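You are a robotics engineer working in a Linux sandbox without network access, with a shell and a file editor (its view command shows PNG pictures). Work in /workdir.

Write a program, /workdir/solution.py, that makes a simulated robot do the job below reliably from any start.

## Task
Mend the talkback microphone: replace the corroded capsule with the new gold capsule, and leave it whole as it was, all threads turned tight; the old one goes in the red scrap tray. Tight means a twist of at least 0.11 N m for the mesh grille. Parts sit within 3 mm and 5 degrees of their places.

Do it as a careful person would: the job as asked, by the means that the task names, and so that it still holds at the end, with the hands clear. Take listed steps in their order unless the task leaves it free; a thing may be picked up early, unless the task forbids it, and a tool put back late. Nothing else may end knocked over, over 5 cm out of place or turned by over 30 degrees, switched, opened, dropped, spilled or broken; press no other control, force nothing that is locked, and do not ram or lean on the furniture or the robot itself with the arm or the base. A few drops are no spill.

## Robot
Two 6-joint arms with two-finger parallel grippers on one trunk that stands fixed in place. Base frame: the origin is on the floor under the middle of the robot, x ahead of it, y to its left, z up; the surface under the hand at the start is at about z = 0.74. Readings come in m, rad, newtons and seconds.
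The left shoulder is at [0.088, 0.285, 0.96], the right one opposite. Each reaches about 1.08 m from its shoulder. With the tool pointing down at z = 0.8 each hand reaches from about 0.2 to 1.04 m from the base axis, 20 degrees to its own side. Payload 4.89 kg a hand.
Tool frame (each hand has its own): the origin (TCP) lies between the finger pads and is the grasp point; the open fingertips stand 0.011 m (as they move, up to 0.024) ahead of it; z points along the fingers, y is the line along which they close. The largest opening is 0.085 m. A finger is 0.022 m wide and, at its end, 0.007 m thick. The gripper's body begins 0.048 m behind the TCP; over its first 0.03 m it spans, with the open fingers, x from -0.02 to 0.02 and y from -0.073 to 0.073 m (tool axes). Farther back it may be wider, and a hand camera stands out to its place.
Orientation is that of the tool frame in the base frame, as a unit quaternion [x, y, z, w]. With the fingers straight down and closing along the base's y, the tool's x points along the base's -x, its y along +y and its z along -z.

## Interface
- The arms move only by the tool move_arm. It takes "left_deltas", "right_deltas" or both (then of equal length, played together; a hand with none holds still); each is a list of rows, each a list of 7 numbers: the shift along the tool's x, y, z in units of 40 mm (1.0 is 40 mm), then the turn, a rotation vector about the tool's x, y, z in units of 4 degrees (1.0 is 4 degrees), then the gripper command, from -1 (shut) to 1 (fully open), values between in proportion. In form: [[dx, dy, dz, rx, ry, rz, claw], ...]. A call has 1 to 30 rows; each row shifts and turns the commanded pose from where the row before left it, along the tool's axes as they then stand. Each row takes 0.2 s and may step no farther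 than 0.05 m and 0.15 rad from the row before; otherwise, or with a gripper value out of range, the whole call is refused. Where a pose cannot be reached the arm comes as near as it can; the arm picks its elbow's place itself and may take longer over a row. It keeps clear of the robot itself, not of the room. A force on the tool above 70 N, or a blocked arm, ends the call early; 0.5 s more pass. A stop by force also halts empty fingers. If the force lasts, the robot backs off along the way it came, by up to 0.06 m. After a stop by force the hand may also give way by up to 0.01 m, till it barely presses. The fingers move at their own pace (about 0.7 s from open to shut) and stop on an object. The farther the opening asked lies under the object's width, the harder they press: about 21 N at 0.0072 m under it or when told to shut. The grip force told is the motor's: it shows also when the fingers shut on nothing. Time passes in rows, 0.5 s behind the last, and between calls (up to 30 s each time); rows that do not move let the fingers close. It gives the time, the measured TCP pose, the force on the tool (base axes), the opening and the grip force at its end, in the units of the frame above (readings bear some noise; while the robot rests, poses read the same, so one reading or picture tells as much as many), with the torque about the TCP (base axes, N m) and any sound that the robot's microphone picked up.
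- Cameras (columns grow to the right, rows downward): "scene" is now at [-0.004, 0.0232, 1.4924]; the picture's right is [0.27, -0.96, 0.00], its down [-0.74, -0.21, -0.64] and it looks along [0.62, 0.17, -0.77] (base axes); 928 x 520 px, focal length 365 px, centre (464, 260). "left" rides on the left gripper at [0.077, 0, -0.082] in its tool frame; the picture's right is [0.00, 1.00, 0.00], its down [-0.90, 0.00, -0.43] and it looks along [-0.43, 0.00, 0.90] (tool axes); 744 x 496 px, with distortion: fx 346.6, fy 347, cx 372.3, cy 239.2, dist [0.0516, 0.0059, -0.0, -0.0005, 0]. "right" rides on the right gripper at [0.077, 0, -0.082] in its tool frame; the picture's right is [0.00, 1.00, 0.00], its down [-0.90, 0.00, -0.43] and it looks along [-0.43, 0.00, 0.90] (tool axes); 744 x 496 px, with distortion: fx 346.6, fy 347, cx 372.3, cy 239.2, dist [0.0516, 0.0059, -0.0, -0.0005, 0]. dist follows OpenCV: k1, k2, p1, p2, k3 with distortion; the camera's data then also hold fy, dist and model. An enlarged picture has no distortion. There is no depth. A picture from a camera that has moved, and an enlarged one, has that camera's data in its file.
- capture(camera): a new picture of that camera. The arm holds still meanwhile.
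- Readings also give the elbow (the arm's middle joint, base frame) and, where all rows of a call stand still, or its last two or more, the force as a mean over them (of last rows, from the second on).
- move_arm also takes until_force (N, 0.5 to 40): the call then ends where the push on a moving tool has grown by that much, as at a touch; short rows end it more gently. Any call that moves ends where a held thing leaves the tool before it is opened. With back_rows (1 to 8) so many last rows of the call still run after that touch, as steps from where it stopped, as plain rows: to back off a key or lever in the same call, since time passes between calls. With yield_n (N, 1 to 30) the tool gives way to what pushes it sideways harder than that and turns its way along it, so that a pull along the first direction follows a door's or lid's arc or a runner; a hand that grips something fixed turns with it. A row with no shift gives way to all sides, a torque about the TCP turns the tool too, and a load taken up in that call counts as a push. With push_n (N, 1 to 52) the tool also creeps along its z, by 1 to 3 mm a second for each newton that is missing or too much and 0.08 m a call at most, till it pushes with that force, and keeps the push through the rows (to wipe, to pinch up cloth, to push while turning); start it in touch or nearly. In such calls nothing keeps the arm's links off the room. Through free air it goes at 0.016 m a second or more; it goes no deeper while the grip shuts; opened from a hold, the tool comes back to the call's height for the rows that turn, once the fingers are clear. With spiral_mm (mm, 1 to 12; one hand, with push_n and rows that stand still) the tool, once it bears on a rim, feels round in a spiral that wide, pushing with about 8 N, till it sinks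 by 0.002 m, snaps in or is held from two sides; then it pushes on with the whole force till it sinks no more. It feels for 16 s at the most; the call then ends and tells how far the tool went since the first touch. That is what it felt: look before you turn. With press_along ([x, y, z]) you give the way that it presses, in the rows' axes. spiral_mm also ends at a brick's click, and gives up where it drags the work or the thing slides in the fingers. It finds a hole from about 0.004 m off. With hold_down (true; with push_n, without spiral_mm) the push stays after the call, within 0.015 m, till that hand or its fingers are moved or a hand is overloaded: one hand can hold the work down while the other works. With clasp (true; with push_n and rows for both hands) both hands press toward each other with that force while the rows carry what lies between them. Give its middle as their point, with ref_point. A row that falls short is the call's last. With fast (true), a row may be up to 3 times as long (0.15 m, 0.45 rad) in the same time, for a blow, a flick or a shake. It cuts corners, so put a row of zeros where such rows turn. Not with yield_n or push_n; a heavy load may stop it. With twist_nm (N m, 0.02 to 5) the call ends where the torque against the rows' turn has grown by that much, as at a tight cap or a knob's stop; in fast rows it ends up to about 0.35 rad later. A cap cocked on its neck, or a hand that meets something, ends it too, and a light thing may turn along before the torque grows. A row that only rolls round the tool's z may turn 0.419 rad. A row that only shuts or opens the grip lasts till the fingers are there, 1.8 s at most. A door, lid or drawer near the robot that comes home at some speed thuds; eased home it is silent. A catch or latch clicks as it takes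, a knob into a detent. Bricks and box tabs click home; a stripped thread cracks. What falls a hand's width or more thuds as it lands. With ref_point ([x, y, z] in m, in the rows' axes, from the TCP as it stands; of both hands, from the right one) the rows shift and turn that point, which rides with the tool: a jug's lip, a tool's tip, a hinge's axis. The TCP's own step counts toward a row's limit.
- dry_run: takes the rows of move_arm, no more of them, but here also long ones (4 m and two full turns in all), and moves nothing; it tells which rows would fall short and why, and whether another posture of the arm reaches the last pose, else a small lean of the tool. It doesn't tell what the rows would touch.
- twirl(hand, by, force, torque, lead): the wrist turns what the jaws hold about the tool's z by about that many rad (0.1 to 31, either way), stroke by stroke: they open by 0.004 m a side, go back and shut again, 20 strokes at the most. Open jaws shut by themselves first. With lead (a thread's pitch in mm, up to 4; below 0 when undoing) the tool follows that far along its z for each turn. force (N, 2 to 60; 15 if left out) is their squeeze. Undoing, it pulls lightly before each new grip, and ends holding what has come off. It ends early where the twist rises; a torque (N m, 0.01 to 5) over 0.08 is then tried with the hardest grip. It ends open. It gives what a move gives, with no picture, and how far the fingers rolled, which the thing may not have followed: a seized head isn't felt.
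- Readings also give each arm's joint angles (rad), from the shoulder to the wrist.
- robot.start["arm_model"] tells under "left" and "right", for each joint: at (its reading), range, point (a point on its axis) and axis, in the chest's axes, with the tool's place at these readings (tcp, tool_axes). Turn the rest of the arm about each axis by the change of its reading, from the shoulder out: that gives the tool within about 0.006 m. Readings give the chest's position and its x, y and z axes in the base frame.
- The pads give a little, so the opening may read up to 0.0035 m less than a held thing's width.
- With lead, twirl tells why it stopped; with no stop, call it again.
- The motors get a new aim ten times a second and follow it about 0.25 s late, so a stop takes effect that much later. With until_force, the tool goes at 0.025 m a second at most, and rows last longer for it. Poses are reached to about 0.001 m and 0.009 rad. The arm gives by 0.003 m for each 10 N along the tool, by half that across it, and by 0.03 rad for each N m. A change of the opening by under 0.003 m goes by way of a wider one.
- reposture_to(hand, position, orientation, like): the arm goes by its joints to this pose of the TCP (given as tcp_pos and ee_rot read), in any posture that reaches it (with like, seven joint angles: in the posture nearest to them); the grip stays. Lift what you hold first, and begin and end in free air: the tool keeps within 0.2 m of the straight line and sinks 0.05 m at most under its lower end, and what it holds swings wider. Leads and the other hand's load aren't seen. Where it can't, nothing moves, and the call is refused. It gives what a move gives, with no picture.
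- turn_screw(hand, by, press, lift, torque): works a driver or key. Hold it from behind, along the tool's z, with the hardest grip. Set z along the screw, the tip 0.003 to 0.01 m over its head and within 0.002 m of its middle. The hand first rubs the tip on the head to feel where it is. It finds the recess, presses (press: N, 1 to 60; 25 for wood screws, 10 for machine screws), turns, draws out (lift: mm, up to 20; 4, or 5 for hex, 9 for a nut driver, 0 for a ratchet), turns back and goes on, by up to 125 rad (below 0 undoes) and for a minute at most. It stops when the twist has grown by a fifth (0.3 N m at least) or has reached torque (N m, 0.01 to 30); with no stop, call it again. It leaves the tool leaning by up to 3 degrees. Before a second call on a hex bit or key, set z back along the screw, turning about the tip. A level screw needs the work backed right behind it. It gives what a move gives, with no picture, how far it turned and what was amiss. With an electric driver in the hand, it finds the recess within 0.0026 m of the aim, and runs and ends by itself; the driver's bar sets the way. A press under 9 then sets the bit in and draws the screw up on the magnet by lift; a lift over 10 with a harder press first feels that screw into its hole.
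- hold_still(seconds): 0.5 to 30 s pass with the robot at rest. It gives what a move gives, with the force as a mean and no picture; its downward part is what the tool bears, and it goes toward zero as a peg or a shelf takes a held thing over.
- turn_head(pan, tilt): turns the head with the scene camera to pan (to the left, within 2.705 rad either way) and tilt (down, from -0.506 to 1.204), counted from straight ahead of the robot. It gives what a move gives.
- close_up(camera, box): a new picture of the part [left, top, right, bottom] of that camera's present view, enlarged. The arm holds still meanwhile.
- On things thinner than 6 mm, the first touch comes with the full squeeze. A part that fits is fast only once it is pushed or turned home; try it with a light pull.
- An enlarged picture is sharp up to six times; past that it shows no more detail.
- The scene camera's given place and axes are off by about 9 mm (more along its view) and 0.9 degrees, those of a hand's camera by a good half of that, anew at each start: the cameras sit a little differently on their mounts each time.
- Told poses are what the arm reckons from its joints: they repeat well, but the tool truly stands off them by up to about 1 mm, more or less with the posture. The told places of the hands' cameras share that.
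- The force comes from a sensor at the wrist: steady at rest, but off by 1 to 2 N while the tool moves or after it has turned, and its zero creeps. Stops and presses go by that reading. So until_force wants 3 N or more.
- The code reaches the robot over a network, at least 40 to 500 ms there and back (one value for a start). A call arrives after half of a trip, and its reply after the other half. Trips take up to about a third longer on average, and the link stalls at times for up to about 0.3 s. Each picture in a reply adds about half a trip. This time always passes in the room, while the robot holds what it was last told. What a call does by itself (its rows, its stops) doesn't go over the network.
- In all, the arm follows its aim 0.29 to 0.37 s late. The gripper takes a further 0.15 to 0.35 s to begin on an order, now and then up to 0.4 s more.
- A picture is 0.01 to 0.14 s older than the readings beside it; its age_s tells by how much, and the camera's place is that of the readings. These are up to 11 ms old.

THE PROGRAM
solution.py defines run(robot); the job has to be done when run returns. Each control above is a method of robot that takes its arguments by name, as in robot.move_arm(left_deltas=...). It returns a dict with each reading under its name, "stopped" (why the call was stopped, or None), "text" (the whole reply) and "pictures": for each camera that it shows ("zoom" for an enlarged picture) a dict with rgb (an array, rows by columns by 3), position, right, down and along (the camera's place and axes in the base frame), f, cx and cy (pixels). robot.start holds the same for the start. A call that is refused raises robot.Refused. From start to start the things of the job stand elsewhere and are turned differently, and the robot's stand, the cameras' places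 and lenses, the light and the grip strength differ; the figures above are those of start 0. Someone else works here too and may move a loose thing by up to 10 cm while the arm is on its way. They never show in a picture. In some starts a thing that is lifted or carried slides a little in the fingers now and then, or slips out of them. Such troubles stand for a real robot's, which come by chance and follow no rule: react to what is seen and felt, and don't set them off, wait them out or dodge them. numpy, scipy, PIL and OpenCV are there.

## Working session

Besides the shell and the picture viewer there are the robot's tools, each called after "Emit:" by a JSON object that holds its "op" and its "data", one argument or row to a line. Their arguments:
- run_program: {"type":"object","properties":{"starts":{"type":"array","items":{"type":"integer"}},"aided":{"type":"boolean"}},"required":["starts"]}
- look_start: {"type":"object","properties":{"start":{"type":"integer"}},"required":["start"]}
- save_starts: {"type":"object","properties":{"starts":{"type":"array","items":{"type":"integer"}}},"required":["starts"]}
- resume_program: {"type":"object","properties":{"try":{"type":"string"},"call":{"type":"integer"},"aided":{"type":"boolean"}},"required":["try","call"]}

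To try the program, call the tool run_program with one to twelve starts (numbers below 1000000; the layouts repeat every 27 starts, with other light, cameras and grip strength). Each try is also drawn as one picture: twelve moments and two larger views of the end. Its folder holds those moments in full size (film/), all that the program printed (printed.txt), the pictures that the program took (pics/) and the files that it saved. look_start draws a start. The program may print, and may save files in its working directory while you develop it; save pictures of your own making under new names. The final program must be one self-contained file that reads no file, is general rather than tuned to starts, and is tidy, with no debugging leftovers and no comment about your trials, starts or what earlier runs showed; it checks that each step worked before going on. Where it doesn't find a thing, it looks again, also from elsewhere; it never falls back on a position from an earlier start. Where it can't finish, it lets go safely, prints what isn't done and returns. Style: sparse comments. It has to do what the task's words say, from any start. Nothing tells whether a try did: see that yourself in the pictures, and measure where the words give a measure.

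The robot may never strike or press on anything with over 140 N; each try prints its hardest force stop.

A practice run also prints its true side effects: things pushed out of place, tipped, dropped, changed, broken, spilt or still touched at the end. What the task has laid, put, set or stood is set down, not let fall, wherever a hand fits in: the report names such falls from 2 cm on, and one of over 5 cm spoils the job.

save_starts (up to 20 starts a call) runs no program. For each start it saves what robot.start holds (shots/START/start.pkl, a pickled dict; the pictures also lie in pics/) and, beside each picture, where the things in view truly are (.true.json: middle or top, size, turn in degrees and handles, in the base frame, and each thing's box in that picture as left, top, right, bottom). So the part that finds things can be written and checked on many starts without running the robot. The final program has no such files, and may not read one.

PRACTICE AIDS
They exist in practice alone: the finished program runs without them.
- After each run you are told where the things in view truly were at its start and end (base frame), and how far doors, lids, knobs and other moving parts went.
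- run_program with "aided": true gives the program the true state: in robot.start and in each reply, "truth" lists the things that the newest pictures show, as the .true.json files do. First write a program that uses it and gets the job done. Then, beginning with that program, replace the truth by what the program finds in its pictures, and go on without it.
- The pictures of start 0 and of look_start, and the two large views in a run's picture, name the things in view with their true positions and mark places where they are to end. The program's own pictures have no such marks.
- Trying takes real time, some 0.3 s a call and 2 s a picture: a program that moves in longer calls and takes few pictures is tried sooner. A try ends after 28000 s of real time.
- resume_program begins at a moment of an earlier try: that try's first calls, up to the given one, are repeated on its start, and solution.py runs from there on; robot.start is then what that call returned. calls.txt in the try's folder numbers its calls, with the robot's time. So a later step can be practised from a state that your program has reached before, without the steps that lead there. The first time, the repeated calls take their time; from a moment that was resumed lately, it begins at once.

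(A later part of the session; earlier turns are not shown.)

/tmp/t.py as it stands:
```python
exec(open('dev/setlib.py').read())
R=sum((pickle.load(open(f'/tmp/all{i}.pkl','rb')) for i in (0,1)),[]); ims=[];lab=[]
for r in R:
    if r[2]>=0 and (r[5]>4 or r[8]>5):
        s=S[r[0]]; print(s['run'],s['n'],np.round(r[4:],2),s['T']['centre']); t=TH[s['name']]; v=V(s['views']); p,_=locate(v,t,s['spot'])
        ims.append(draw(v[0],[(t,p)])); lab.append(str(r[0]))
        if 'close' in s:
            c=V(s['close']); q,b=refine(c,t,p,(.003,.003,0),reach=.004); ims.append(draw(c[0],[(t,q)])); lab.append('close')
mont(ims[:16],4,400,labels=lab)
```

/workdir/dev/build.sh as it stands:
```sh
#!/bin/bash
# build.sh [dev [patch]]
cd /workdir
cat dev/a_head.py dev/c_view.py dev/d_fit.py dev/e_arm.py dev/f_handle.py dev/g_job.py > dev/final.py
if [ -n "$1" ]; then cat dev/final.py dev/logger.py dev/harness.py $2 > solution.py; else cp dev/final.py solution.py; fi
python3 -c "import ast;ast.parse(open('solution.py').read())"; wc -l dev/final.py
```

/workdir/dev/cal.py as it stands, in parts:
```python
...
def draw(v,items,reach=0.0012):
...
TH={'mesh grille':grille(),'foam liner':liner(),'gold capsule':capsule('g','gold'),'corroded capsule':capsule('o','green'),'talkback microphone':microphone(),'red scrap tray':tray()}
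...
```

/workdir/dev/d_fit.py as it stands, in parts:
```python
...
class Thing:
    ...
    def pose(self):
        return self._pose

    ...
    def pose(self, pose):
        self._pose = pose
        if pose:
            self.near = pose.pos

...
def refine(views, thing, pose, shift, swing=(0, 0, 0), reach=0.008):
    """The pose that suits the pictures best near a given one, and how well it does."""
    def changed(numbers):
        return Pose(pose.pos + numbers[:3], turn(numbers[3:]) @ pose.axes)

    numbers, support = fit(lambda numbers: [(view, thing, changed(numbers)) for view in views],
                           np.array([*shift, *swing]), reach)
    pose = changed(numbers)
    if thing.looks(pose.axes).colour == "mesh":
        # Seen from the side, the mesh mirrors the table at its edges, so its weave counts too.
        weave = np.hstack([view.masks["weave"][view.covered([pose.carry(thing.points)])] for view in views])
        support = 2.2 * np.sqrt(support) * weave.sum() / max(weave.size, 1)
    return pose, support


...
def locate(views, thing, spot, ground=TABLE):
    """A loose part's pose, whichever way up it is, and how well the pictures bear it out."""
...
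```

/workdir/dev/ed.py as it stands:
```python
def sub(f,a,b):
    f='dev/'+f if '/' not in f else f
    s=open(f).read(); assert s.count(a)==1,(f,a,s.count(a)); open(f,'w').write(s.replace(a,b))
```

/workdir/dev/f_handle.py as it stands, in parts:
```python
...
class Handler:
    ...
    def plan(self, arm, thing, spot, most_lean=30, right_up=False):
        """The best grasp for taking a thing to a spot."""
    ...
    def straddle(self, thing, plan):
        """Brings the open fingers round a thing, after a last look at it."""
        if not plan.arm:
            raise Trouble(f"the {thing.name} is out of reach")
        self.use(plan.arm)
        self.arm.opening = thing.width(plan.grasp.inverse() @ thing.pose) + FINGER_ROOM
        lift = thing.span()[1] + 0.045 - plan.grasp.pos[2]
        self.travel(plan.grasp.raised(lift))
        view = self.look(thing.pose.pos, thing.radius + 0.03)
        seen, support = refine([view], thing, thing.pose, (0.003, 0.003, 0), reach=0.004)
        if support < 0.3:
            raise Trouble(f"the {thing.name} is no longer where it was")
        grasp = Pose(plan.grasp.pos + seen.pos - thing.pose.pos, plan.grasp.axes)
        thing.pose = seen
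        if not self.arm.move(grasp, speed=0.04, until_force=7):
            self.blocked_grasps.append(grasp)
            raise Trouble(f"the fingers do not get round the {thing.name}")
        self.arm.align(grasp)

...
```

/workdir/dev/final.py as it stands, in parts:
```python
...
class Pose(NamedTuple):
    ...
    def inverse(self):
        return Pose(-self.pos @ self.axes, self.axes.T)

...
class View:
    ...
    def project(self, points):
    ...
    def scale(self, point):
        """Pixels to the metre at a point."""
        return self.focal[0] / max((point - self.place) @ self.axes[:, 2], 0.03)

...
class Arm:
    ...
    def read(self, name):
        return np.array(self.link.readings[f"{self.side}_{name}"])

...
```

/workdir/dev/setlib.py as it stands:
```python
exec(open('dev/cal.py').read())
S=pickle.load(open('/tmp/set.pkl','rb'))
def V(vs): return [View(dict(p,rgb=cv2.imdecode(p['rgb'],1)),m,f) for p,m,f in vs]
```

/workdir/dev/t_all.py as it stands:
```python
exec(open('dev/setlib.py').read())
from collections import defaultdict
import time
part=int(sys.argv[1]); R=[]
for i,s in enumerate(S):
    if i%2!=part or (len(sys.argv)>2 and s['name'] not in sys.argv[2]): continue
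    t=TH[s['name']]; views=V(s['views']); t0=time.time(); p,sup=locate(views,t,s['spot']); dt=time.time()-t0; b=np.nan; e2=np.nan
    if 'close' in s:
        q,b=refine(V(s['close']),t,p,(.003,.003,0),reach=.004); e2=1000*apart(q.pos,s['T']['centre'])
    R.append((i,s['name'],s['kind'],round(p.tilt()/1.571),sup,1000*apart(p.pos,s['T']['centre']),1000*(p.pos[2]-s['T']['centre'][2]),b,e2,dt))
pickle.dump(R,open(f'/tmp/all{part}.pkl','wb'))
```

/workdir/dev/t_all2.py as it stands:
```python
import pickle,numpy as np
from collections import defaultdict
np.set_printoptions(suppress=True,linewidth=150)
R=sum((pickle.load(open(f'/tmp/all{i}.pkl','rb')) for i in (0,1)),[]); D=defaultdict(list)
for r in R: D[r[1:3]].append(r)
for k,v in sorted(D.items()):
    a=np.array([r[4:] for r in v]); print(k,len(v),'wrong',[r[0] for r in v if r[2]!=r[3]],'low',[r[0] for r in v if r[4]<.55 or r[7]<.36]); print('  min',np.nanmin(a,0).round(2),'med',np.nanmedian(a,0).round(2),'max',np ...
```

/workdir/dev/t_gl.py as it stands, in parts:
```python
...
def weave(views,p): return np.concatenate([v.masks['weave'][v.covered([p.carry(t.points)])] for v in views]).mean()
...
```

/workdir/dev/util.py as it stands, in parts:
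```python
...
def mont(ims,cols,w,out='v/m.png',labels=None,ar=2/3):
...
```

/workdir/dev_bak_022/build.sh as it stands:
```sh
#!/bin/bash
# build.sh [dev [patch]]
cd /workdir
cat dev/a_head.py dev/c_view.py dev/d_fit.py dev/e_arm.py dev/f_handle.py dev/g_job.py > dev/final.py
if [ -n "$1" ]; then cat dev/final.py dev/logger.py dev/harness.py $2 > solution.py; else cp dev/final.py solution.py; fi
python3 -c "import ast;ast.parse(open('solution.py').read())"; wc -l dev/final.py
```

View /workdir/v/m.png

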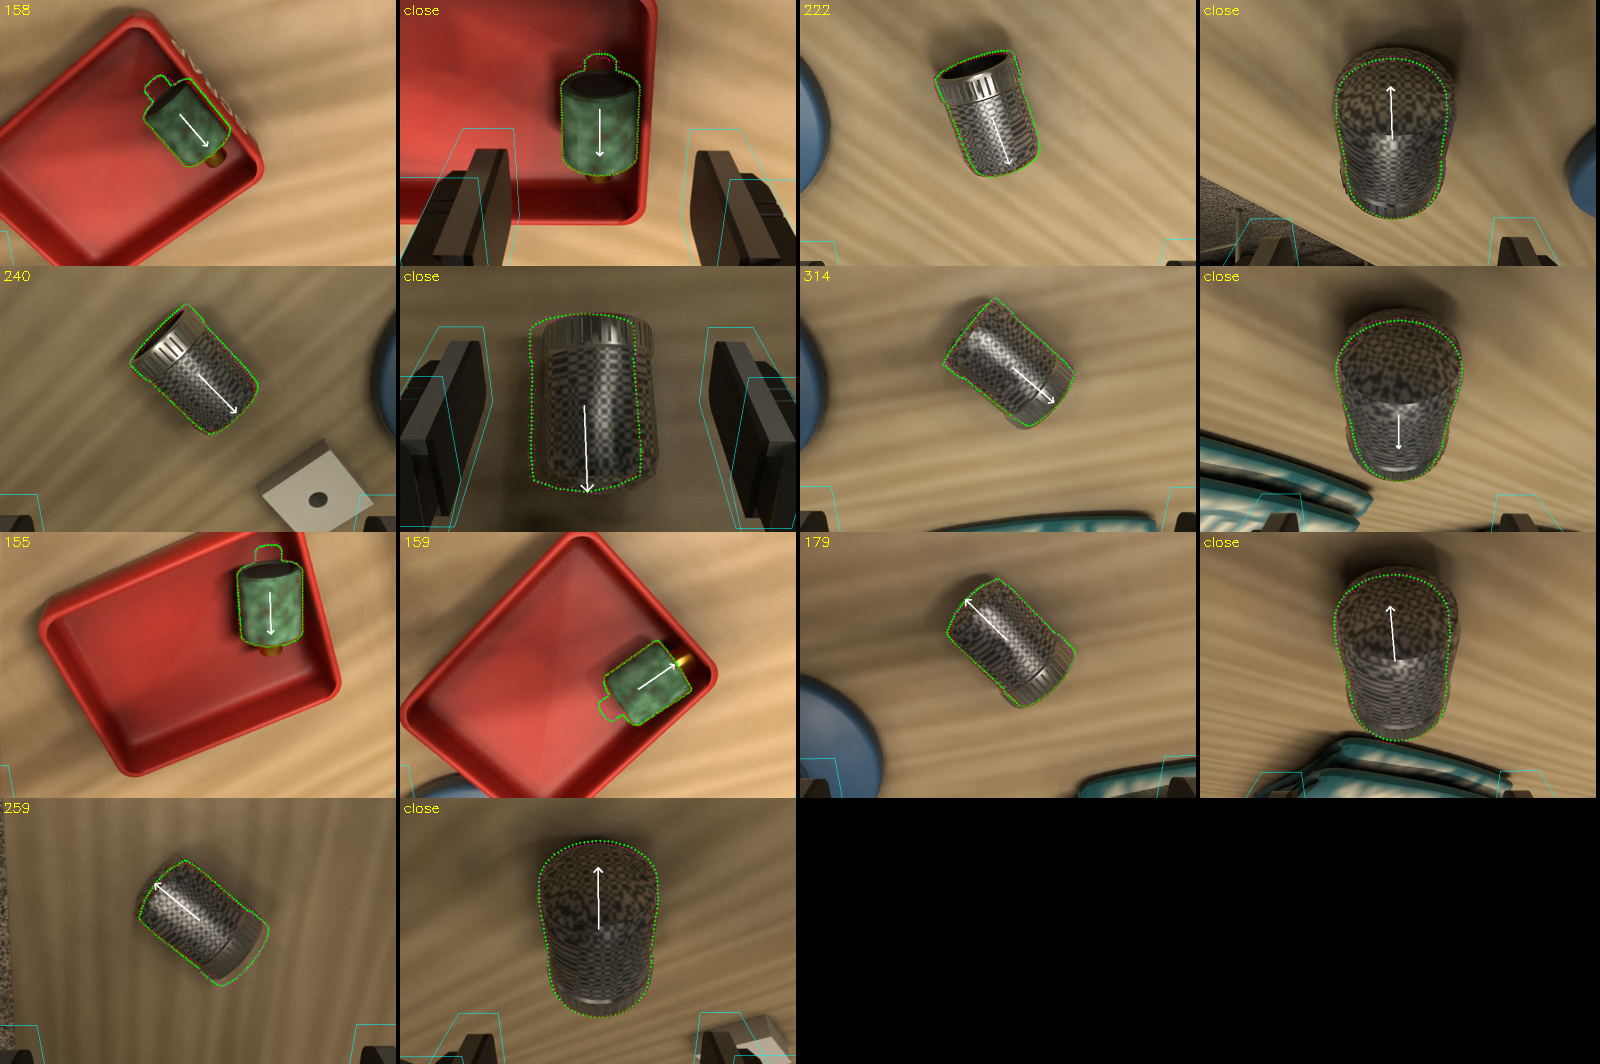

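```bash
cd /workdir && python3 - <<'E'
import sys; sys.path.insert(0,'dev')
from ed import sub
sub('d_fit.py','support = 2.2 * np.sqrt(support) * weave.sum() / max(weave.size, 1)','support = np.sqrt(1.2 * support) * min(2.5 * weave.sum() / (weave.size + 1), 1)')
sub('f_handle.py','''        grasp = Pose(plan.grasp.pos + seen.pos - thing.pose.pos, plan.grasp.axes)
        thing.pose = seen
''','''        grasp = plan.grasp
        if support > 0.7:
            grasp, thing.pose = seen @ thing.pose.inverse() @ grasp, seen
''')
E
bash dev/build.sh dev; python3 dev/margins.py 'runs/02[1-2]*' 'runs/018*' | head -40
export OMP_NUM_THREADS=1; (timeout 560 python3 dev/t_all.py 0 'mesh grille' & timeout 560 python3 dev/t_all.py 1 'mesh grille'; wait); python3 dev/t_all2.py 2>/dev/null; head -3 dev/t_mesh3.py > /tmp/t3.py; python3 /tmp/t3.py; python3 /tmp/t.py
```

```text
1353 dev/final.py
('bring_over', 'microphone') 63 med 0.99 0.87@021/2:118 0.92@021/9:103 0.95@018/11:111 0.96@021/15:105 0.97@018/11:137 0.97@021/17:103
('bring_over', 'scrap tray') 23 med 0.77 0.61@021/2:76 0.61@021/3:76 0.62@021/13:77 0.67@021/5:82 0.68@018/11:83 0.69@021/25:77
('calibrate', 'mic') 26 med 0.93 0.9@022/18:12 0.9@022/6:12 0.91@021/12:12 0.91@021/2:12 0.91@022/20:12 0.92@021/14:12
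('check_hold', 'corroded capsule') 23 med 0.96 0.91@022/18:77 0.94@021/13:78 0.94@021/3:77 0.95@018/11:84 0.95@021/10:78 0.95@021/14:77
('check_hold', 'foam liner') 48 med 0.97 0.76@018/0:124 0.77@021/5:136 0.78@022/8:161 0.79@018/1:204 0.79@021/12:128 0.79@021/3:142
('check_hold', 'gold capsule') 30 med 0.98 0.68@022/18:469 0.68@022/18:488 0.69@018/1:163 0.72@021/2:119 0.84@018/1:130 0.84@021/9:104
('check_hold', 'mesh grille') 43 med 0.88 0.3@022/23:204 0.68@022/6:57 0.75@021/17:147 0.77@021/17:43 0.79@021/3:166 0.8@021/13:151
('measure_part', 'corroded capsule') 56 med 0.78 0.7@021/10:87 0.7@022/18:86 0.71@018/11:194 0.71@018/11:93 0.71@022/16:129 0.71@022/16:169
('measure_part', 'foam liner') 34 med 0.96 0.92@022/8:210 0.92@022/8:222 0.92@022/8:234 0.92@022/8:245 0.92@022/8:268 0.93@021/3:132
('measure_part', 'gold capsule') 76 med 0.73 0.35@022/18:217 0.35@022/18:261 0.35@022/18:437 0.36@022/18:116 0.36@022/18:145 0.36@022/18:202
('measure_part', 'mesh grille') 24 med 0.93 0.45@022/18:576 0.53@022/23:183 0.89@022/6:165 0.9@022/18:560 0.9@022/18:591 0.91@021/5:150
('measure_stand', 'microphone') 265 med 0.99 0.95@021/13:6 0.95@022/8:6 0.97@018/11:145 0.97@018/11:186 0.97@018/11:95 0.97@021/12:6
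('measure_stand', 'scrap tray') 88 med 0.75 0.45@021/2:201 0.46@021/2:90 0.47@021/2:86 0.48@021/2:197 0.49@021/2:82 0.5@021/5:67
('straddle', 'corroded capsule') 38 med 0.81 0.75@022/19:107 0.77@022/8:102 0.78@022/16:104 0.78@022/16:118 0.78@022/16:158 0.78@022/16:171
('straddle', 'foam liner') 67 med 0.97 0.03@021/14:117 0.05@021/3:119 0.88@022/20:133 0.93@021/14:127 0.93@022/6:143 0.94@022/8:259
('straddle', 'gold capsule') 38 med 0.93 0.03@022/19:131 0.06@018/1:141 0.42@022/18:461 0.57@021/22:156 0.64@022/19:176 0.64@022/23:143
('straddle', 'mesh grille') 71 med 0.97 0.48@022/18:578 0.53@022/23:194 0.89@022/23:215 0.9@021/5:152 0.91@021/2:178 0.93@021/2:17
('top_part', 'bare neck') 19 med 0.7 0.51@021/2:102 0.59@021/10:90 0.6@021/14:89 0.61@021/12:90 0.62@021/9:90 0.64@018/11:97
('top_part', 'corroded capsule') 25 med 0.87 0.78@021/2:65 0.79@018/11:71 0.8@018/0:62 0.82@021/15:67 0.83@021/22:65 0.84@021/9:64
('top_part', 'foam liner') 55 med 0.98 0.95@021/22:221 0.95@022/16:63 0.96@021/17:133 0.96@021/22:137 0.97@021/15:139 0.97@021/2:151
('top_part', 'gold capsule') 40 med 0.65 0.41@018/11:120 0.54@018/11:122 0.56@022/18:459 0.63@021/10:114 0.63@021/25:114 0.64@018/0:110
('top_part', 'mesh grille') 67 med 0.98 0.94@021/12:16 0.95@021/12:162 0.95@021/12:178 0.95@022/18:16 0.97@021/10:16 0.97@021/10:162
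('mesh grille', -1) 4 wrong [140, 182, 141, 181] low [140, 182, 141, 181]
  min [  0.14 178.09   8.2     nan    nan   1.88] med [  0.15 265.6  378.64    nan    nan   1.96] max [  0.16 614.95 748.86    nan    nan   2.81]
('mesh grille', 0) 53 wrong [] low []
  min [ 0.68  0.05 -1.66  0.63  0.1   0.03] med [ 0.93  0.62 -0.18  0.96  0.68  0.04] max [0.97 1.9  0.92 0.99 2.39 2.21]
('mesh grille', 1) 63 wrong [] low []
  min [ 0.61  0.17 -5.55  0.48  0.29  0.99] med [ 0.67  0.77 -0.12  0.63  1.66  2.01] max [0.74 6.38 1.63 0.8  7.54 2.33]
('mesh grille', 2) 2 wrong [] low []
  min [0.69 0.92 2.81 0.53 1.24 2.14] med [0.69 1.25 2.82 0.54 1.6  2.37] max [0.69 1.57 2.83 0.54 1.96 2.6 ]
[0.66, 0.69, 0.71, 0.7, 0.68, 0.69, 0.71, 0.7, 0.16, 0.14, 0.2, 0.16, 0.07, 0.23, 0.05, 0.24, 0.14, 0.16, 0.13, 0.16, 0.18, 0.24, 0.21, 0.19]
runs/024_start11 378 [ 0.65  0.87 -0.82  0.68  5.41  2.29] [0.802, -0.168, 0.762]
runs/024_start12 660 [0.63 6.38 1.14 0.56 7.54 2.09] [0.481, 0.052, 0.762]
runs/023_start24 253 [ 0.69  0.38 -1.48  0.65  7.16  2.08] [0.674, 0.322, 0.762]
runs/024_start12 713 [ 0.62  0.49 -1.47  0.59  5.36  2.33] [0.481, 0.044, 0.762]
```

```bash
cd /workdir && cat > /tmp/t.py <<'E'
exec(open('dev/setlib.py').read())
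ims=[];lab=[]
for i,s in enumerate(S):
    if s['name']=='mesh grille' and s['kind']==1:
        t=TH[s['name']]; v=V(s['views']); p,_=locate(v,t,s['spot'])
        im=draw(v[1],[(t,p)]); c=v[1].project(p.pos); r=int(0.045*v[1].scale(p.pos)); ims.append(cv2.getRectSubPix(im,(2*r,2*r),tuple(c))); lab.append(str(i))
mont(ims,9,180,labels=lab)
E
python3 /tmp/t.py
```

```text
(no output)
```

View /workdir/v/m.png

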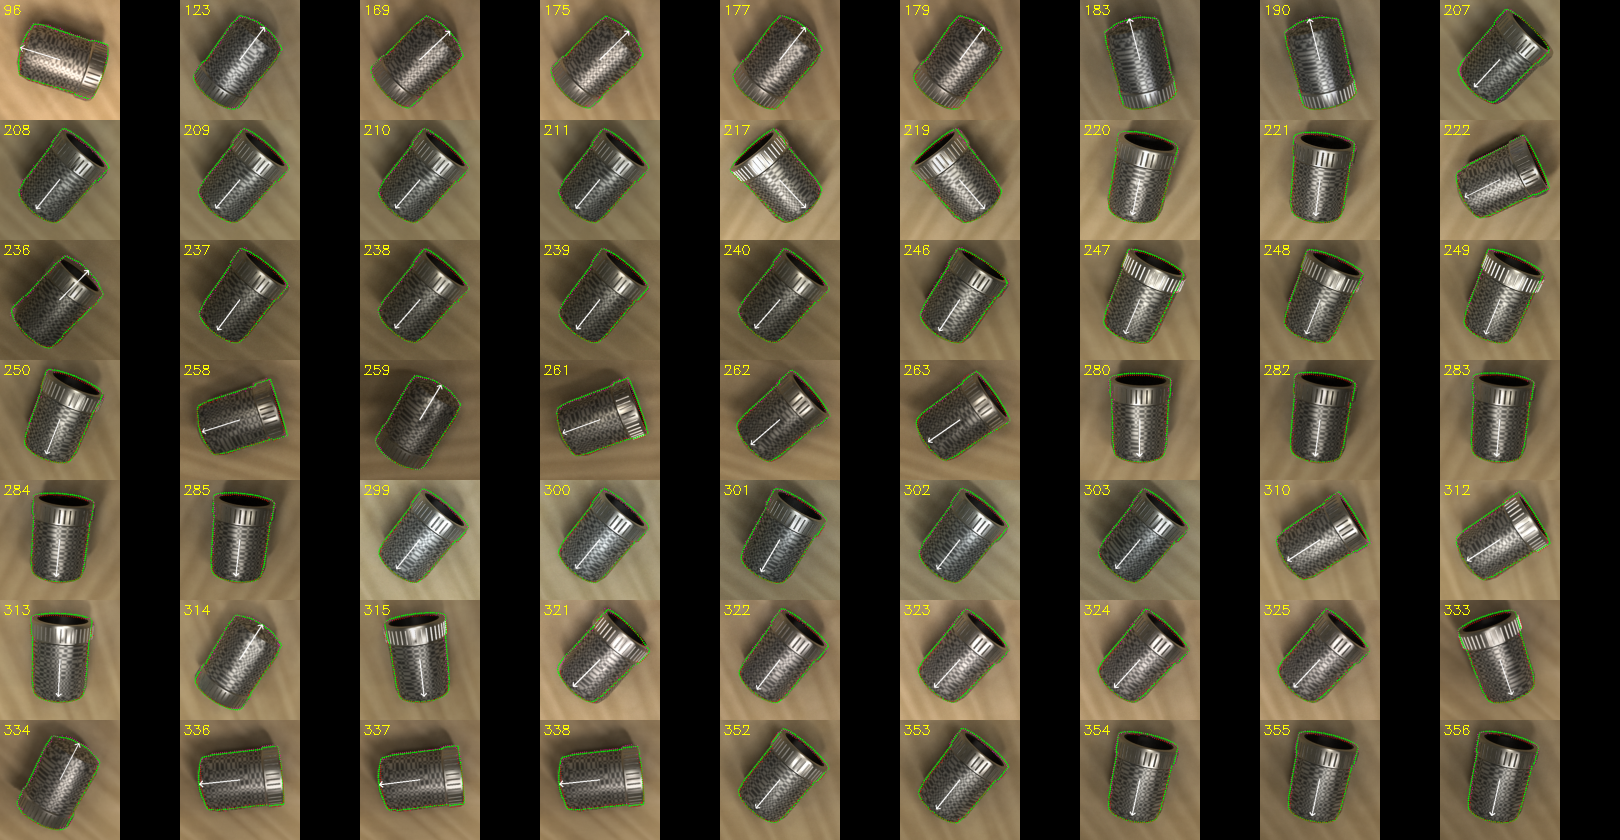

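```bash
cd /workdir && (cat dev/p_mix.py; echo "SALT=0; MODES=['invert','moved','moved','block']; INVERT=['foam liner','mesh grille']") > /tmp/p.py; bash dev/build.sh dev /tmp/p.py; df -h /workdir | tail -1; cat dev/sum.sh
```

```text
1353 dev/final.py
/dev/vda        252G  8.5G   73G  11% /
#!/bin/bash
# summary of a run's trace
for r in "$@"; do echo "== $r"; grep '> top_part\|> locate\|> check_hold\|> calibrate\|> sunk\|> align\|!! step\|comes_along \[\|heard\|> park\|twirl' $r/trace.txt | sed 's/ cpu.*//; s/^ *//' | cut -c1-${W:-170}; done
```

Emit:
{"op": "run_program", "data": {
  "starts": [7,12,20,3,15,0,11,5],
  "aided": true
}}

```text
start 7: the program ran to its end; ended at 542 s after 218 calls; force stops 0; side effects: none; picture: runs/025_start7/film.png
truly, at the start (base frame, m): talkback microphone middle [0.646, 0.158, 0.774], turned -119.0 degrees; gold capsule middle [0.623, -0.074, 0.757], turned -5.0 degrees; mesh grille middle [0.646, 0.158, 0.828], turned -119.0 degrees; red scrap tray top [0.786, 0.001, 0.744], turned -132.0 degrees; microphone leaflet middle [0.855, -0.215, 0.873], turned -137.0 degrees; capsule holder middle [0.562, 0.039, 0.748], turned -135.0 degrees; folded teal t-shirt middle [0.944, 0.204, 0.771], turned -134.0 degrees; red scrap tray middle [0.786, 0.001, 0.752], turned -132.0 degrees; folded teal t-shirt middle [0.945, 0.208, 0.75], turned -136.0 degrees
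truly, at the end (base frame, m): talkback microphone middle [0.646, 0.158, 0.774], turned -118.0 degrees; gold capsule middle [0.646, 0.158, 0.817], turned 11.0 degrees; mesh grille middle [0.646, 0.158, 0.828], turned -110.0 degrees; corroded capsule middle [0.787, 0.001, 0.761], turned -104.0 degrees; red scrap tray top [0.786, 0.001, 0.744], turned -132.0 degrees
MODE moved
SHIFT microphone [-0.0184 -0.0966  0.    ] 16
Setback: the mesh grille is no longer where it was.
SHIFT microphone [0.0844 0.017  0.    ] 27
Setback: the mesh grille is no longer where it was.
SHIFT scrap tray [ 0.0176 -0.0288  0.    ] 95
SHIFT microphone [-0.0137  0.0636  0.    ] 151
The microphone is mended.

start 12: the program ran to its end; ended at 753 s after 331 calls; force stops 0; side effects: none; picture: runs/025_start12/film.png
truly, at the start (base frame, m): talkback microphone middle [0.642, 0.057, 0.774], turned -139.0 degrees; gold capsule middle [0.761, 0.088, 0.757], turned -18.0 degrees; mesh grille middle [0.642, 0.057, 0.828], turned -139.0 degrees; red scrap tray top [0.752, -0.072, 0.744], turned -111.0 degrees; capsule holder middle [0.562, -0.032, 0.748], turned -135.0 degrees; red scrap tray middle [0.752, -0.072, 0.752], turned -111.0 degrees; microphone leaflet middle [0.852, -0.28, 0.873], turned -131.0 degrees
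truly, at the end (base frame, m): talkback microphone middle [0.642, 0.058, 0.774], turned -140.0 degrees; mesh grille middle [0.642, 0.058, 0.828], turned -141.0 degrees; corroded capsule middle [0.753, -0.072, 0.761], turned -169.0 degrees; red scrap tray top [0.752, -0.072, 0.744], turned -111.0 degrees
MODE invert
INVERTED foam liner 155
Setback: the place for the mesh grille is not free.
While freeing the hand: the place for the mesh grille is not free.
While freeing the hand: the place for the mesh grille is not free.
While freeing the hand: the place for the mesh grille is not free.
The microphone is mended.

start 20: the program ran to its end; ended at 456 s after 203 calls; force stops 0; side effects: none; picture: runs/025_start20/film.png
truly, at the start (base frame, m): talkback microphone middle [0.693, 0.12, 0.774], turned -73.0 degrees; gold capsule middle [0.536, 0.235, 0.757], turned -114.0 degrees; mesh grille middle [0.693, 0.12, 0.828], turned -73.0 degrees; red scrap tray top [0.819, 0.019, 0.744], turned -152.0 degrees; capsule holder middle [0.562, 0.039, 0.748], turned -135.0 degrees; microphone leaflet middle [0.875, -0.214, 0.873], turned -136.0 degrees; folded teal t-shirt middle [0.944, 0.204, 0.771], turned -134.0 degrees
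truly, at the end (base frame, m): talkback microphone middle [0.693, 0.12, 0.774], turned -74.0 degrees; foam liner middle [0.693, 0.12, 0.825], turned -74.0 degrees; mesh grille middle [0.693, 0.12, 0.828], turned -72.0 degrees; corroded capsule middle [0.819, 0.019, 0.761], turned -73.0 degrees; red scrap tray top [0.819, 0.019, 0.744], turned -152.0 degrees
MODE block
BLOCK 54
Setback: the place for the foam liner is not free.
The microphone is mended.

start 3: the program ran to its end; ended at 546 s after 207 calls; force stops 0; side effects: none; picture: runs/025_start3/film.png
truly, at the start (base frame, m): talkback microphone middle [0.713, 0.161, 0.774], turned -100.0 degrees; gold capsule middle [0.644, -0.082, 0.757], turned -66.0 degrees; mesh grille middle [0.713, 0.161, 0.828], turned -100.0 degrees; red scrap tray top [0.883, 0.053, 0.744], turned -120.0 degrees; capsule holder middle [0.598, 0.074, 0.748], turned -135.0 degrees; microphone leaflet middle [0.947, -0.147, 0.873], turned -135.0 degrees; red scrap tray middle [0.883, 0.053, 0.752], turned -120.0 degrees; folded teal t-shirt middle [0.979, 0.24, 0.771], turned -134.0 degrees
truly, at the end (base frame, m): talkback microphone middle [0.713, 0.161, 0.774], turned -108.0 degrees; foam liner middle [0.713, 0.161, 0.825], turned -108.0 degrees; mesh grille middle [0.713, 0.161, 0.828], turned -103.0 degrees; corroded capsule middle [0.884, 0.052, 0.761], turned -85.0 degrees; red scrap tray top [0.883, 0.053, 0.744], turned -120.0 degrees
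MODE block
BLOCK 55
Setback: the place for the foam liner is not free.
The microphone is mended.

start 15: the program ran to its end; ended at 559 s after 240 calls; force stops 0; side effects: none; picture: runs/025_start15/film.png
truly, at the start (base frame, m): talkback microphone middle [0.702, 0.21, 0.774], turned -164.0 degrees; gold capsule middle [0.535, 0.042, 0.757], turned -41.0 degrees; mesh grille middle [0.702, 0.21, 0.828], turned -164.0 degrees; red scrap tray top [0.856, 0.087, 0.744], turned -144.0 degrees; capsule holder middle [0.598, 0.074, 0.748], turned -135.0 degrees; microphone leaflet middle [0.898, -0.17, 0.873], turned -130.0 degrees; red scrap tray middle [0.856, 0.087, 0.752], turned -144.0 degrees
truly, at the end (base frame, m): talkback microphone middle [0.701, 0.21, 0.774], turned -166.0 degrees; foam liner middle [0.702, 0.211, 0.825], turned -165.0 degrees; mesh grille middle [0.701, 0.21, 0.828], turned -157.0 degrees; corroded capsule middle [0.857, 0.087, 0.761], turned -164.0 degrees; red scrap tray top [0.856, 0.087, 0.744], turned -144.0 degrees
MODE block
BLOCK 55
Setback: the place for the foam liner is not free.
Setback: the gold capsule is no longer where it was.
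The microphone is mended.

start 0: the program ran to its end; ended at 535 s after 218 calls; force stops 0; side effects: none; picture: runs/025_start0/film.png
truly, at the start (base frame, m): talkback microphone middle [0.644, 0.215, 0.774], turned -141.0 degrees; gold capsule middle [0.502, 0.062, 0.757], turned 114.0 degrees; mesh grille middle [0.644, 0.215, 0.828], turned -141.0 degrees; red scrap tray top [0.713, 0.069, 0.744], turned 37.0 degrees; capsule holder middle [0.562, 0.039, 0.748], turned -135.0 degrees; microphone leaflet middle [0.811, -0.158, 0.873], turned -135.0 degrees; red scrap tray middle [0.713, 0.069, 0.752], turned 37.0 degrees
truly, at the end (base frame, m): talkback microphone middle [0.644, 0.215, 0.774], turned -141.0 degrees; foam liner middle [0.643, 0.215, 0.825], turned -141.0 degrees; mesh grille middle [0.644, 0.215, 0.828], turned -133.0 degrees; corroded capsule middle [0.714, 0.068, 0.761], turned -156.0 degrees; red scrap tray top [0.713, 0.069, 0.744], turned 37.0 degrees
MODE moved
SHIFT microphone [ 0.0366 -0.0716  0.    ] 15
Setback: the mesh grille is no longer where it was.
SHIFT scrap tray [ 0.0914 -0.0312  0.    ] 84
SHIFT microphone [0.0095 0.0967 0.    ] 141
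SHIFT microphone [ 0.0477 -0.0123  0.    ] 188
Setback: the mesh grille is no longer where it was.
The microphone is mended.

start 11: the program ran to its end; ended at 538 s after 228 calls; force stops 0; side effects: none; picture: runs/025_start11/film.png
truly, at the start (base frame, m): talkback microphone middle [0.692, -0.279, 0.774], turned -169.0 degrees; gold capsule middle [0.435, -0.387, 0.757], turned -109.0 degrees; mesh grille middle [0.692, -0.279, 0.828], turned -169.0 degrees; red scrap tray top [0.621, -0.49, 0.744], turned -162.0 degrees; microphone leaflet middle [0.565, -0.689, 0.873], turned 178.0 degrees; red scrap tray middle [0.621, -0.49, 0.752], turned -162.0 degrees; capsule holder middle [0.525, -0.32, 0.748], turned -180.0 degrees
truly, at the end (base frame, m): talkback microphone middle [0.69, -0.278, 0.774], turned -168.0 degrees; gold capsule middle [0.69, -0.278, 0.817], turned -95.0 degrees; mesh grille middle [0.69, -0.278, 0.828], turned -173.0 degrees; corroded capsule middle [0.623, -0.491, 0.761], turned 178.0 degrees; red scrap tray top [0.621, -0.49, 0.744], turned -162.0 degrees; capsule holder middle [0.525, -0.32, 0.748], turned -180.0 degrees; microphone leaflet middle [0.565, -0.689, 0.873], turned 178.0 degrees; red scrap tray middle [0.621, -0.49, 0.752], turned -162.0 degrees
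MODE moved
SHIFT microphone [-0.0937  0.0249  0.    ] 15
Setback: the mesh grille is no longer where it was.
SHIFT microphone [0.0631 0.0145 0.    ] 114
Setback: the mesh grille is no longer where it was.
SHIFT microphone [ 0.0031 -0.0487  0.    ] 190
The microphone is mended.

start 5: the program ran to its end; ended at 533 s after 262 calls; force stops 0; side effects: none; picture: runs/025_start5/film.png
truly, at the start (base frame, m): talkback microphone middle [0.697, 0.161, 0.774], turned -160.0 degrees; gold capsule middle [0.709, -0.047, 0.757], turned 97.0 degrees; mesh grille middle [0.697, 0.161, 0.828], turned -160.0 degrees; red scrap tray top [0.871, -0.06, 0.744], turned -146.0 degrees; capsule holder middle [0.598, -0.067, 0.748], turned -135.0 degrees; microphone leaflet middle [0.881, -0.316, 0.873], turned -132.0 degrees; red scrap tray middle [0.871, -0.06, 0.752], turned -146.0 degrees
truly, at the end (base frame, m): talkback microphone middle [0.697, 0.161, 0.774], turned -166.0 degrees; foam liner middle [0.697, 0.161, 0.825], turned -165.0 degrees; mesh grille middle [0.697, 0.161, 0.828], turned -163.0 degrees; corroded capsule middle [0.871, -0.061, 0.761], turned -162.0 degrees; red scrap tray top [0.871, -0.06, 0.744], turned -146.0 degrees
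MODE moved
SHIFT microphone [0.0283 0.0363 0.    ] 16
Setback: the mesh grille is no longer where it was.
SHIFT microphone [0.0715 0.0302 0.    ] 56
Setback: the foam liner is no longer where it was.
SHIFT microphone [-0.0576 -0.0753  0.    ] 80
Setback: the corroded capsule is no longer where it was.
SHIFT microphone [-0.0541 -0.0403  0.    ] 93
Setback: the corroded capsule is no longer where it was.
SHIFT microphone [0.0137 0.0633 0.    ] 102
Setback: the corroded capsule is no longer where it was.
SHIFT scrap tray [ 0.048  -0.0257  0.    ] 116
Setback: the hand has no clear way.
SHIFT microphone [0.005  0.0878 0.    ] 212
The microphone is mended.
```

```bash
cd /workdir && grep -n "not free" runs/025_start12/trace.txt | head -5 | cut -c1-150; cat dev/tr.sh; n=$(grep -B30 -m1 "not free" runs/025_start12/trace.txt | grep -o '^[0-9]\+' | tail -1); W=190 dev/tr.sh 025_start12 $((n-22)) $((n+16))
```

```text
713:           !! set_down the place for the mesh grille is not free
714:         !! park the place for the mesh grille is not free
715:       !! offer the place for the mesh grille is not free
716:     !! fit_grille the place for the mesh grille is not free
717:   !! step the place for the mesh grille is not free
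#!/bin/bash
# tr.sh run from to
awk -v a=$2 -v b=$3 '/^[0-9]/{n=$1} n>=a && n<=b' runs/$1/trace.txt | grep -v 'close_up\|> find\|> measure_stand.*True\|sightings .view,mic\|> lift\|> release\|> step\|> straddle\|> set_down\|> offer\|> bring_over\|free_spot' | sed "s/ cpu[0-9.]*//; s/^  */ /; s/'press_along': [^]]*\], //" | { if [ -z "$R" ]; then grep -v '> refine'; else cat; fi; } | cut -c1-${W:-260}
207 top_part/find/measure_stand move_arm 433.4 left [0.6409, 0.0582, 0.908] q6 -0.005 F [0.0, 0.2, -0.4] Tz -0.01 gap 0.0853 0.0  
209 top_part move_arm 434.8 left [0.642, 0.0582, 0.9089] q6 -0.007 F [-0.1, 0.2, -0.4] Tz 0.0 gap 0.0853 0.1  
 > top_part [] -> foam liner 
211 fit_grille/offer/find/measure_part move_arm 439.1 left [0.48, 0.0593, 0.9074] q6 -1.004 F [0.5, 0.8, -0.8] Tz 0.07 gap 0.0853 0.1  
 > sightings [view,mesh grille,[0.4798 0.0591 0.7984],0.0500,[microphone,scrap tray,foam liner,corroded capsule,gold capsule]] -> [[0.4797 0.0613 0.7984]] 
213 fit_grille/offer/find/measure_part move_arm 443.4 left [0.4796, 0.0617, 0.9072] q6 0.396 F [0.0, -0.6, 0.0] Tz -0.02 gap 0.0853 0.1  
 > sightings [view,mesh grille,[0.4797 0.0613 0.7984],0.0500,[microphone,scrap tray,foam liner,corroded capsule,gold capsule]] -> [[0.4773 0.0595 0.7984]] 
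 > locate [mesh grille,[0.4798 0.0591 0.7925]] -> [P([0.4801 0.0591 0.7702],0.4),0.9182]  ERR mesh grille [0.1 0.1 0.2] tilt 0.4/0
 > measure_part [,mesh grille,[0.4798 0.0591 0.74  ]] -> True 
 > plan [,left,mesh grille,[0.48 0.06 0.74],60,True] -> Plan(12.29,left,P([0.4727 0.0567 0.7756],140.0),roll -0.92,[0.48 0.06 0.74]) 
 > plan [,right,mesh grille,[0.48 0.06 0.74],60,True] -> Plan(14.30,right,P([0.4739 0.0545 0.7756],140.0),roll 0.0,[0.48 0.06 0.74]) 
215 fit_grille/offer/park/straddle move_arm 451.2 left [0.4722, 0.057, 0.8438] q6 0.916 F [-1.7, -1.5, 1.9] Tz 0.03 gap 0.0632 0.1  
217 fit_grille/offer/park/straddle move_arm 455.7 left [0.4723, 0.0569, 0.7738] q6 0.916 F [-0.1, 0.3, -0.1] Tz -0.03 gap 0.0632 0.1 {'until_force': 7} 
 > align [] -> None  miss [-0.432   0.2376 -1.8109]
218 fit_grille/offer/park move_arm 457.9 left [0.4722, 0.0569, 0.774] q6 0.916 F [0.1, 0.0, -0.2] Tz -0.01 gap 0.0445 41.7 {'yield_n': 1} 
219 fit_grille/offer/park/lift move_arm 459.5 left [0.4727, 0.0573, 0.7858] q6 0.916 F [0.1, -0.2, -1.0] Tz 0.0 gap 0.0445 41.9  
 T mesh grille [0.48, 0.059, 0.782] -146.0 0 [0.752, 0.813]
220 fit_grille/offer/park move_arm 466.4 left [0.4821, 0.0576, 0.7919] q6 -0.101 F [3.8, 1.9, -5.4] Tz 0.51 gap 0.0445 42.2  
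 T mesh grille [0.48, 0.06, 0.784] -135.0 89 [0.757, 0.812]
221 fit_grille/offer/park move_arm 467.7 left [0.4825, 0.0578, 0.7918] q6 -0.126 F [3.2, 1.7, -5.1] Tz 0.45 gap 0.0445 41.4  
 T mesh grille [0.48, 0.06, 0.784] -131.0 90 [0.757, 0.811]
 > check_hold [] -> None  hold [ 6.341   0.0017 -0.2453] ERR mesh grille [-0.4  0.4 12.8] tilt 89.7/90
223 fit_grille/offer/park/set_down move_arm 471.3 left [0.4827, 0.0577, 0.7699] q6 -0.126 F [0.5, -0.2, 1.6] Tz 0.03 gap 0.0445 41.8 {'until_force': 4} ['stopped in row 12 (left hand): touch
 T mesh grille [0.48, 0.06, 0.762] -131.0 90 [0.736, 0.789]
 > check_hold [] -> None  hold [ 6.3328  0.0017 -0.2385] ERR mesh grille [-0.2  0.3 12.9] tilt 89.9/90
225 fit_grille/offer/park/set_down move_arm 473.3 left [0.4827, 0.0577, 0.7699] q6 -0.126 F [0.2, 0.0, 0.8] Tz 0.01 gap 0.0445 42.1 {'until_force': 4} ['stopped in row 3 (left hand): touch; 
 > check_hold [] -> None  hold [ 6.244   0.0016 -0.1642] ERR mesh grille [-0.2  0.3 12.8] tilt 89.8/90
227 fit_grille/offer/park/set_down move_arm 475.2 left [0.4827, 0.0576, 0.7699] q6 -0.126 F [0.0, 0.0, 0.6] Tz -0.02 gap 0.0445 41.5 {'until_force': 4} ['stopped in row 3 (left hand): touch;
228 fit_grille/offer/park/set_down move_arm 476.6 left [0.4823, 0.0578, 0.8499] q6 -0.126 F [0.0, 0.1, -0.8] Tz 0.02 gap 0.0445 41.9  
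 T mesh grille [0.48, 0.06, 0.842] -131.0 90 [0.816, 0.869]
229 fit_grille/offer/park/set_down capture {'camera': 'left'} 
 !! set_down the place for the mesh grille is not free
 !! park the place for the mesh grille is not free
 !! offer the place for the mesh grille is not free
 !! fit_grille the place for the mesh grille is not free
 !! step the place for the mesh grille is not free
230 free_hand move_arm 477.9 left [0.4823, 0.0577, 0.8499] q6 -0.126 F [-0.05, -0.11, -0.65] Tz 0.0 gap 0.0445 41.8  
231 free_hand/lift move_arm 479.5 left [0.4832, 0.0578, 0.8617] q6 -0.126 F [-0.1, 0.5, -0.9] Tz 0.02 gap 0.0445 41.5  
 T mesh grille [0.481, 0.06, 0.854] -131.0 90 [0.827, 0.88]
232 free_hand/put_aside move_arm 480.9 left [0.4829, 0.058, 0.8217] q6 -0.126 F [0.3, 0.0, -0.4] Tz 0.04 gap 0.0445 41.9  
 T mesh grille [0.481, 0.06, 0.814] -131.0 90 [0.787, 0.841]
 > check_hold [] -> None  hold [ 6.3465  0.0017 -0.2498] ERR mesh grille [-1.   0.6 12.7] tilt 89.8/90
234 free_hand/put_aside/set_down move_arm 486.5 left [0.4834, 0.0581, 0.7699] q6 -0.126 F [-0.1, 0.0, 0.6] Tz -0.03 gap 0.0445 41.2 {'until_force': 4} ['stopped in row 22 (left hand): touch;
 T mesh grille [0.481, 0.06, 0.762] -132.0 90 [0.736, 0.789]
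 > check_hold [] -> None  hold [ 6.696   0.002  -0.5418] ERR mesh grille [-0.5  0.7 13.4] tilt 89.8/90
236 free_hand/put_aside/set_down move_arm 488.3 left [0.4834, 0.0576, 0.7699] q6 -0.126 F [-0.4, -0.2, 0.1] Tz 0.01 gap 0.0445 42.0 {'until_force': 4} ['stopped in row 3 (left hand): touch; 
 > check_hold [] -> None  hold [ 6.6785  0.002  -0.5272] ERR mesh grille [-0.5  0.2 13.4] tilt 89.8/90
238 free_hand/put_aside/set_down move_arm 490.3 left [0.4835, 0.0577, 0.7699] q6 -0.126 F [0.1, 0.0, 0.4] Tz 0.02 gap 0.0445 41.9 {'until_force': 4} ['stopped in row 3 (left hand): touch; ']
239 free_hand/put_aside/set_down move_arm 491.8 left [0.483, 0.0576, 0.8498] q6 -0.126 F [0.1, 0.0, -0.8] Tz -0.03 gap 0.0445 41.6  
 T mesh grille [0.48, 0.06, 0.842] -132.0 90 [0.815, 0.869]
240 free_hand/put_aside/set_down capture {'camera': 'left'} 
 !! set_down the place for the mesh grille is not free
 !! put_aside the place for the mesh grille is not free
 !! free_hand the place for the mesh grille is not free
241 free_hand move_arm 493.1 left [0.4829, 0.0574, 0.8498] q6 -0.126 F [-0.01, 0.05, -0.58] Tz -0.04 gap 0.0445 41.3  
242 free_hand/lift move_arm 494.7 left [0.4823, 0.058, 0.8617] q6 -0.126 F [0.1, 0.1, -1.0] Tz 0.0 gap 0.0445 41.4  
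 T mesh grille [0.48, 0.06, 0.854] -132.0 90 [0.827, 0.88]
243 free_hand/put_aside move_arm 496.1 left [0.4824, 0.0577, 0.821] q6 -0.126 F [0.4, 0.2, 0.0] Tz 0.03 gap 0.0445 42.0  
 T mesh grille [0.48, 0.06, 0.813] -132.0 90 [0.786, 0.84]
 > check_hold [] -> None  hold [ 6.5408  0.0021 -0.4116] ERR mesh grille [-0.5  0.3 13.3] tilt 90.0/90
245 free_hand/put_aside/set_down move_arm 501.8 left [0.4827, 0.0572, 0.77] q6 -0.126 F [0.0, -0.1, -0.1] Tz 0.0 gap 0.0445 42.1 {'until_force': 4} ['stopped in row 22 (left hand): touch; ']
 T mesh grille [0.48, 0.06, 0.762] -132.0 90 [0.736, 0.789]
```

```bash
cd /workdir && W=170 dev/tr.sh 025_start5 113 122
```

```text
114 scrap/straddle move_arm 204.4 left [0.6926, 0.1605, 0.8394] q6 -0.002 F [1.1, 0.5, 0.1] Tz -0.02 gap 0.0439 0.1 {'until_force': 7} 
 > align [] -> None  miss [-0.5254 -0.2423 -0.7284]
115 scrap move_arm 205.9 left [0.6927, 0.1608, 0.8396] q6 -0.002 F [-0.4, 1.4, 0.5] Tz 0.04 gap 0.0237 28.5 {'yield_n': 1} 
116 scrap/lift move_arm 207.5 left [0.6923, 0.1608, 0.8582] q6 -0.002 F [-0.2, -0.1, -0.6] Tz -0.01 gap 0.0237 29.0  ['heard: pop']
 T corroded capsule [0.697, 0.161, 0.836] -160.0 0 [0.819, 0.853]
SHIFT scrap tray [ 0.048  -0.0257  0.    ]
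 !! bring_over the hand has no clear way
 !! scrap the hand has no clear way
 !! step the hand has no clear way
117 free_hand move_arm 208.4 left [0.6924, 0.1608, 0.8581] q6 -0.002 F [-0.39, -0.23, -0.62] Tz -0.01 gap 0.0237 28.8  
118 free_hand/lift move_arm 209.8 left [0.6925, 0.1608, 0.8703] q6 -0.002 F [-0.7, -0.8, -0.1] Tz 0.02 gap 0.0237 28.6  
 T corroded capsule [0.697, 0.161, 0.848] -160.0 0 [0.831, 0.865]
119 free_hand/put_aside move_arm 210.9 left [0.6925, 0.1607, 0.9032] q6 -0.002 F [-0.2, -0.5, -0.9] Tz 0.01 gap 0.0237 29.1  
 T corroded capsule [0.697, 0.161, 0.881] -160.0 0 [0.864, 0.898]
120 free_hand/put_aside move_arm 213.1 left [0.8146, 0.2601, 0.9029] q6 0.11 F [-0.4, -0.2, 0.0] Tz -0.02 gap 0.0237 28.6  
 T corroded capsule [0.819, 0.261, 0.88] -145.0 0 [0.863, 0.897]
121 free_hand/put_aside move_arm 214.6 left [0.815, 0.2605, 0.8425] q6 0.108 F [-0.4, -1.0, 0.6] Tz 0.04 gap 0.0237 28.3  
 T corroded capsule [0.82, 0.261, 0.82] -145.0 0 [0.803, 0.837]
 > check_hold [] -> None  hold [ 2.9904 -0.0006 21.4661] ERR corroded capsule [-0.5 -0.2  1.3] tilt 0.1/0
```

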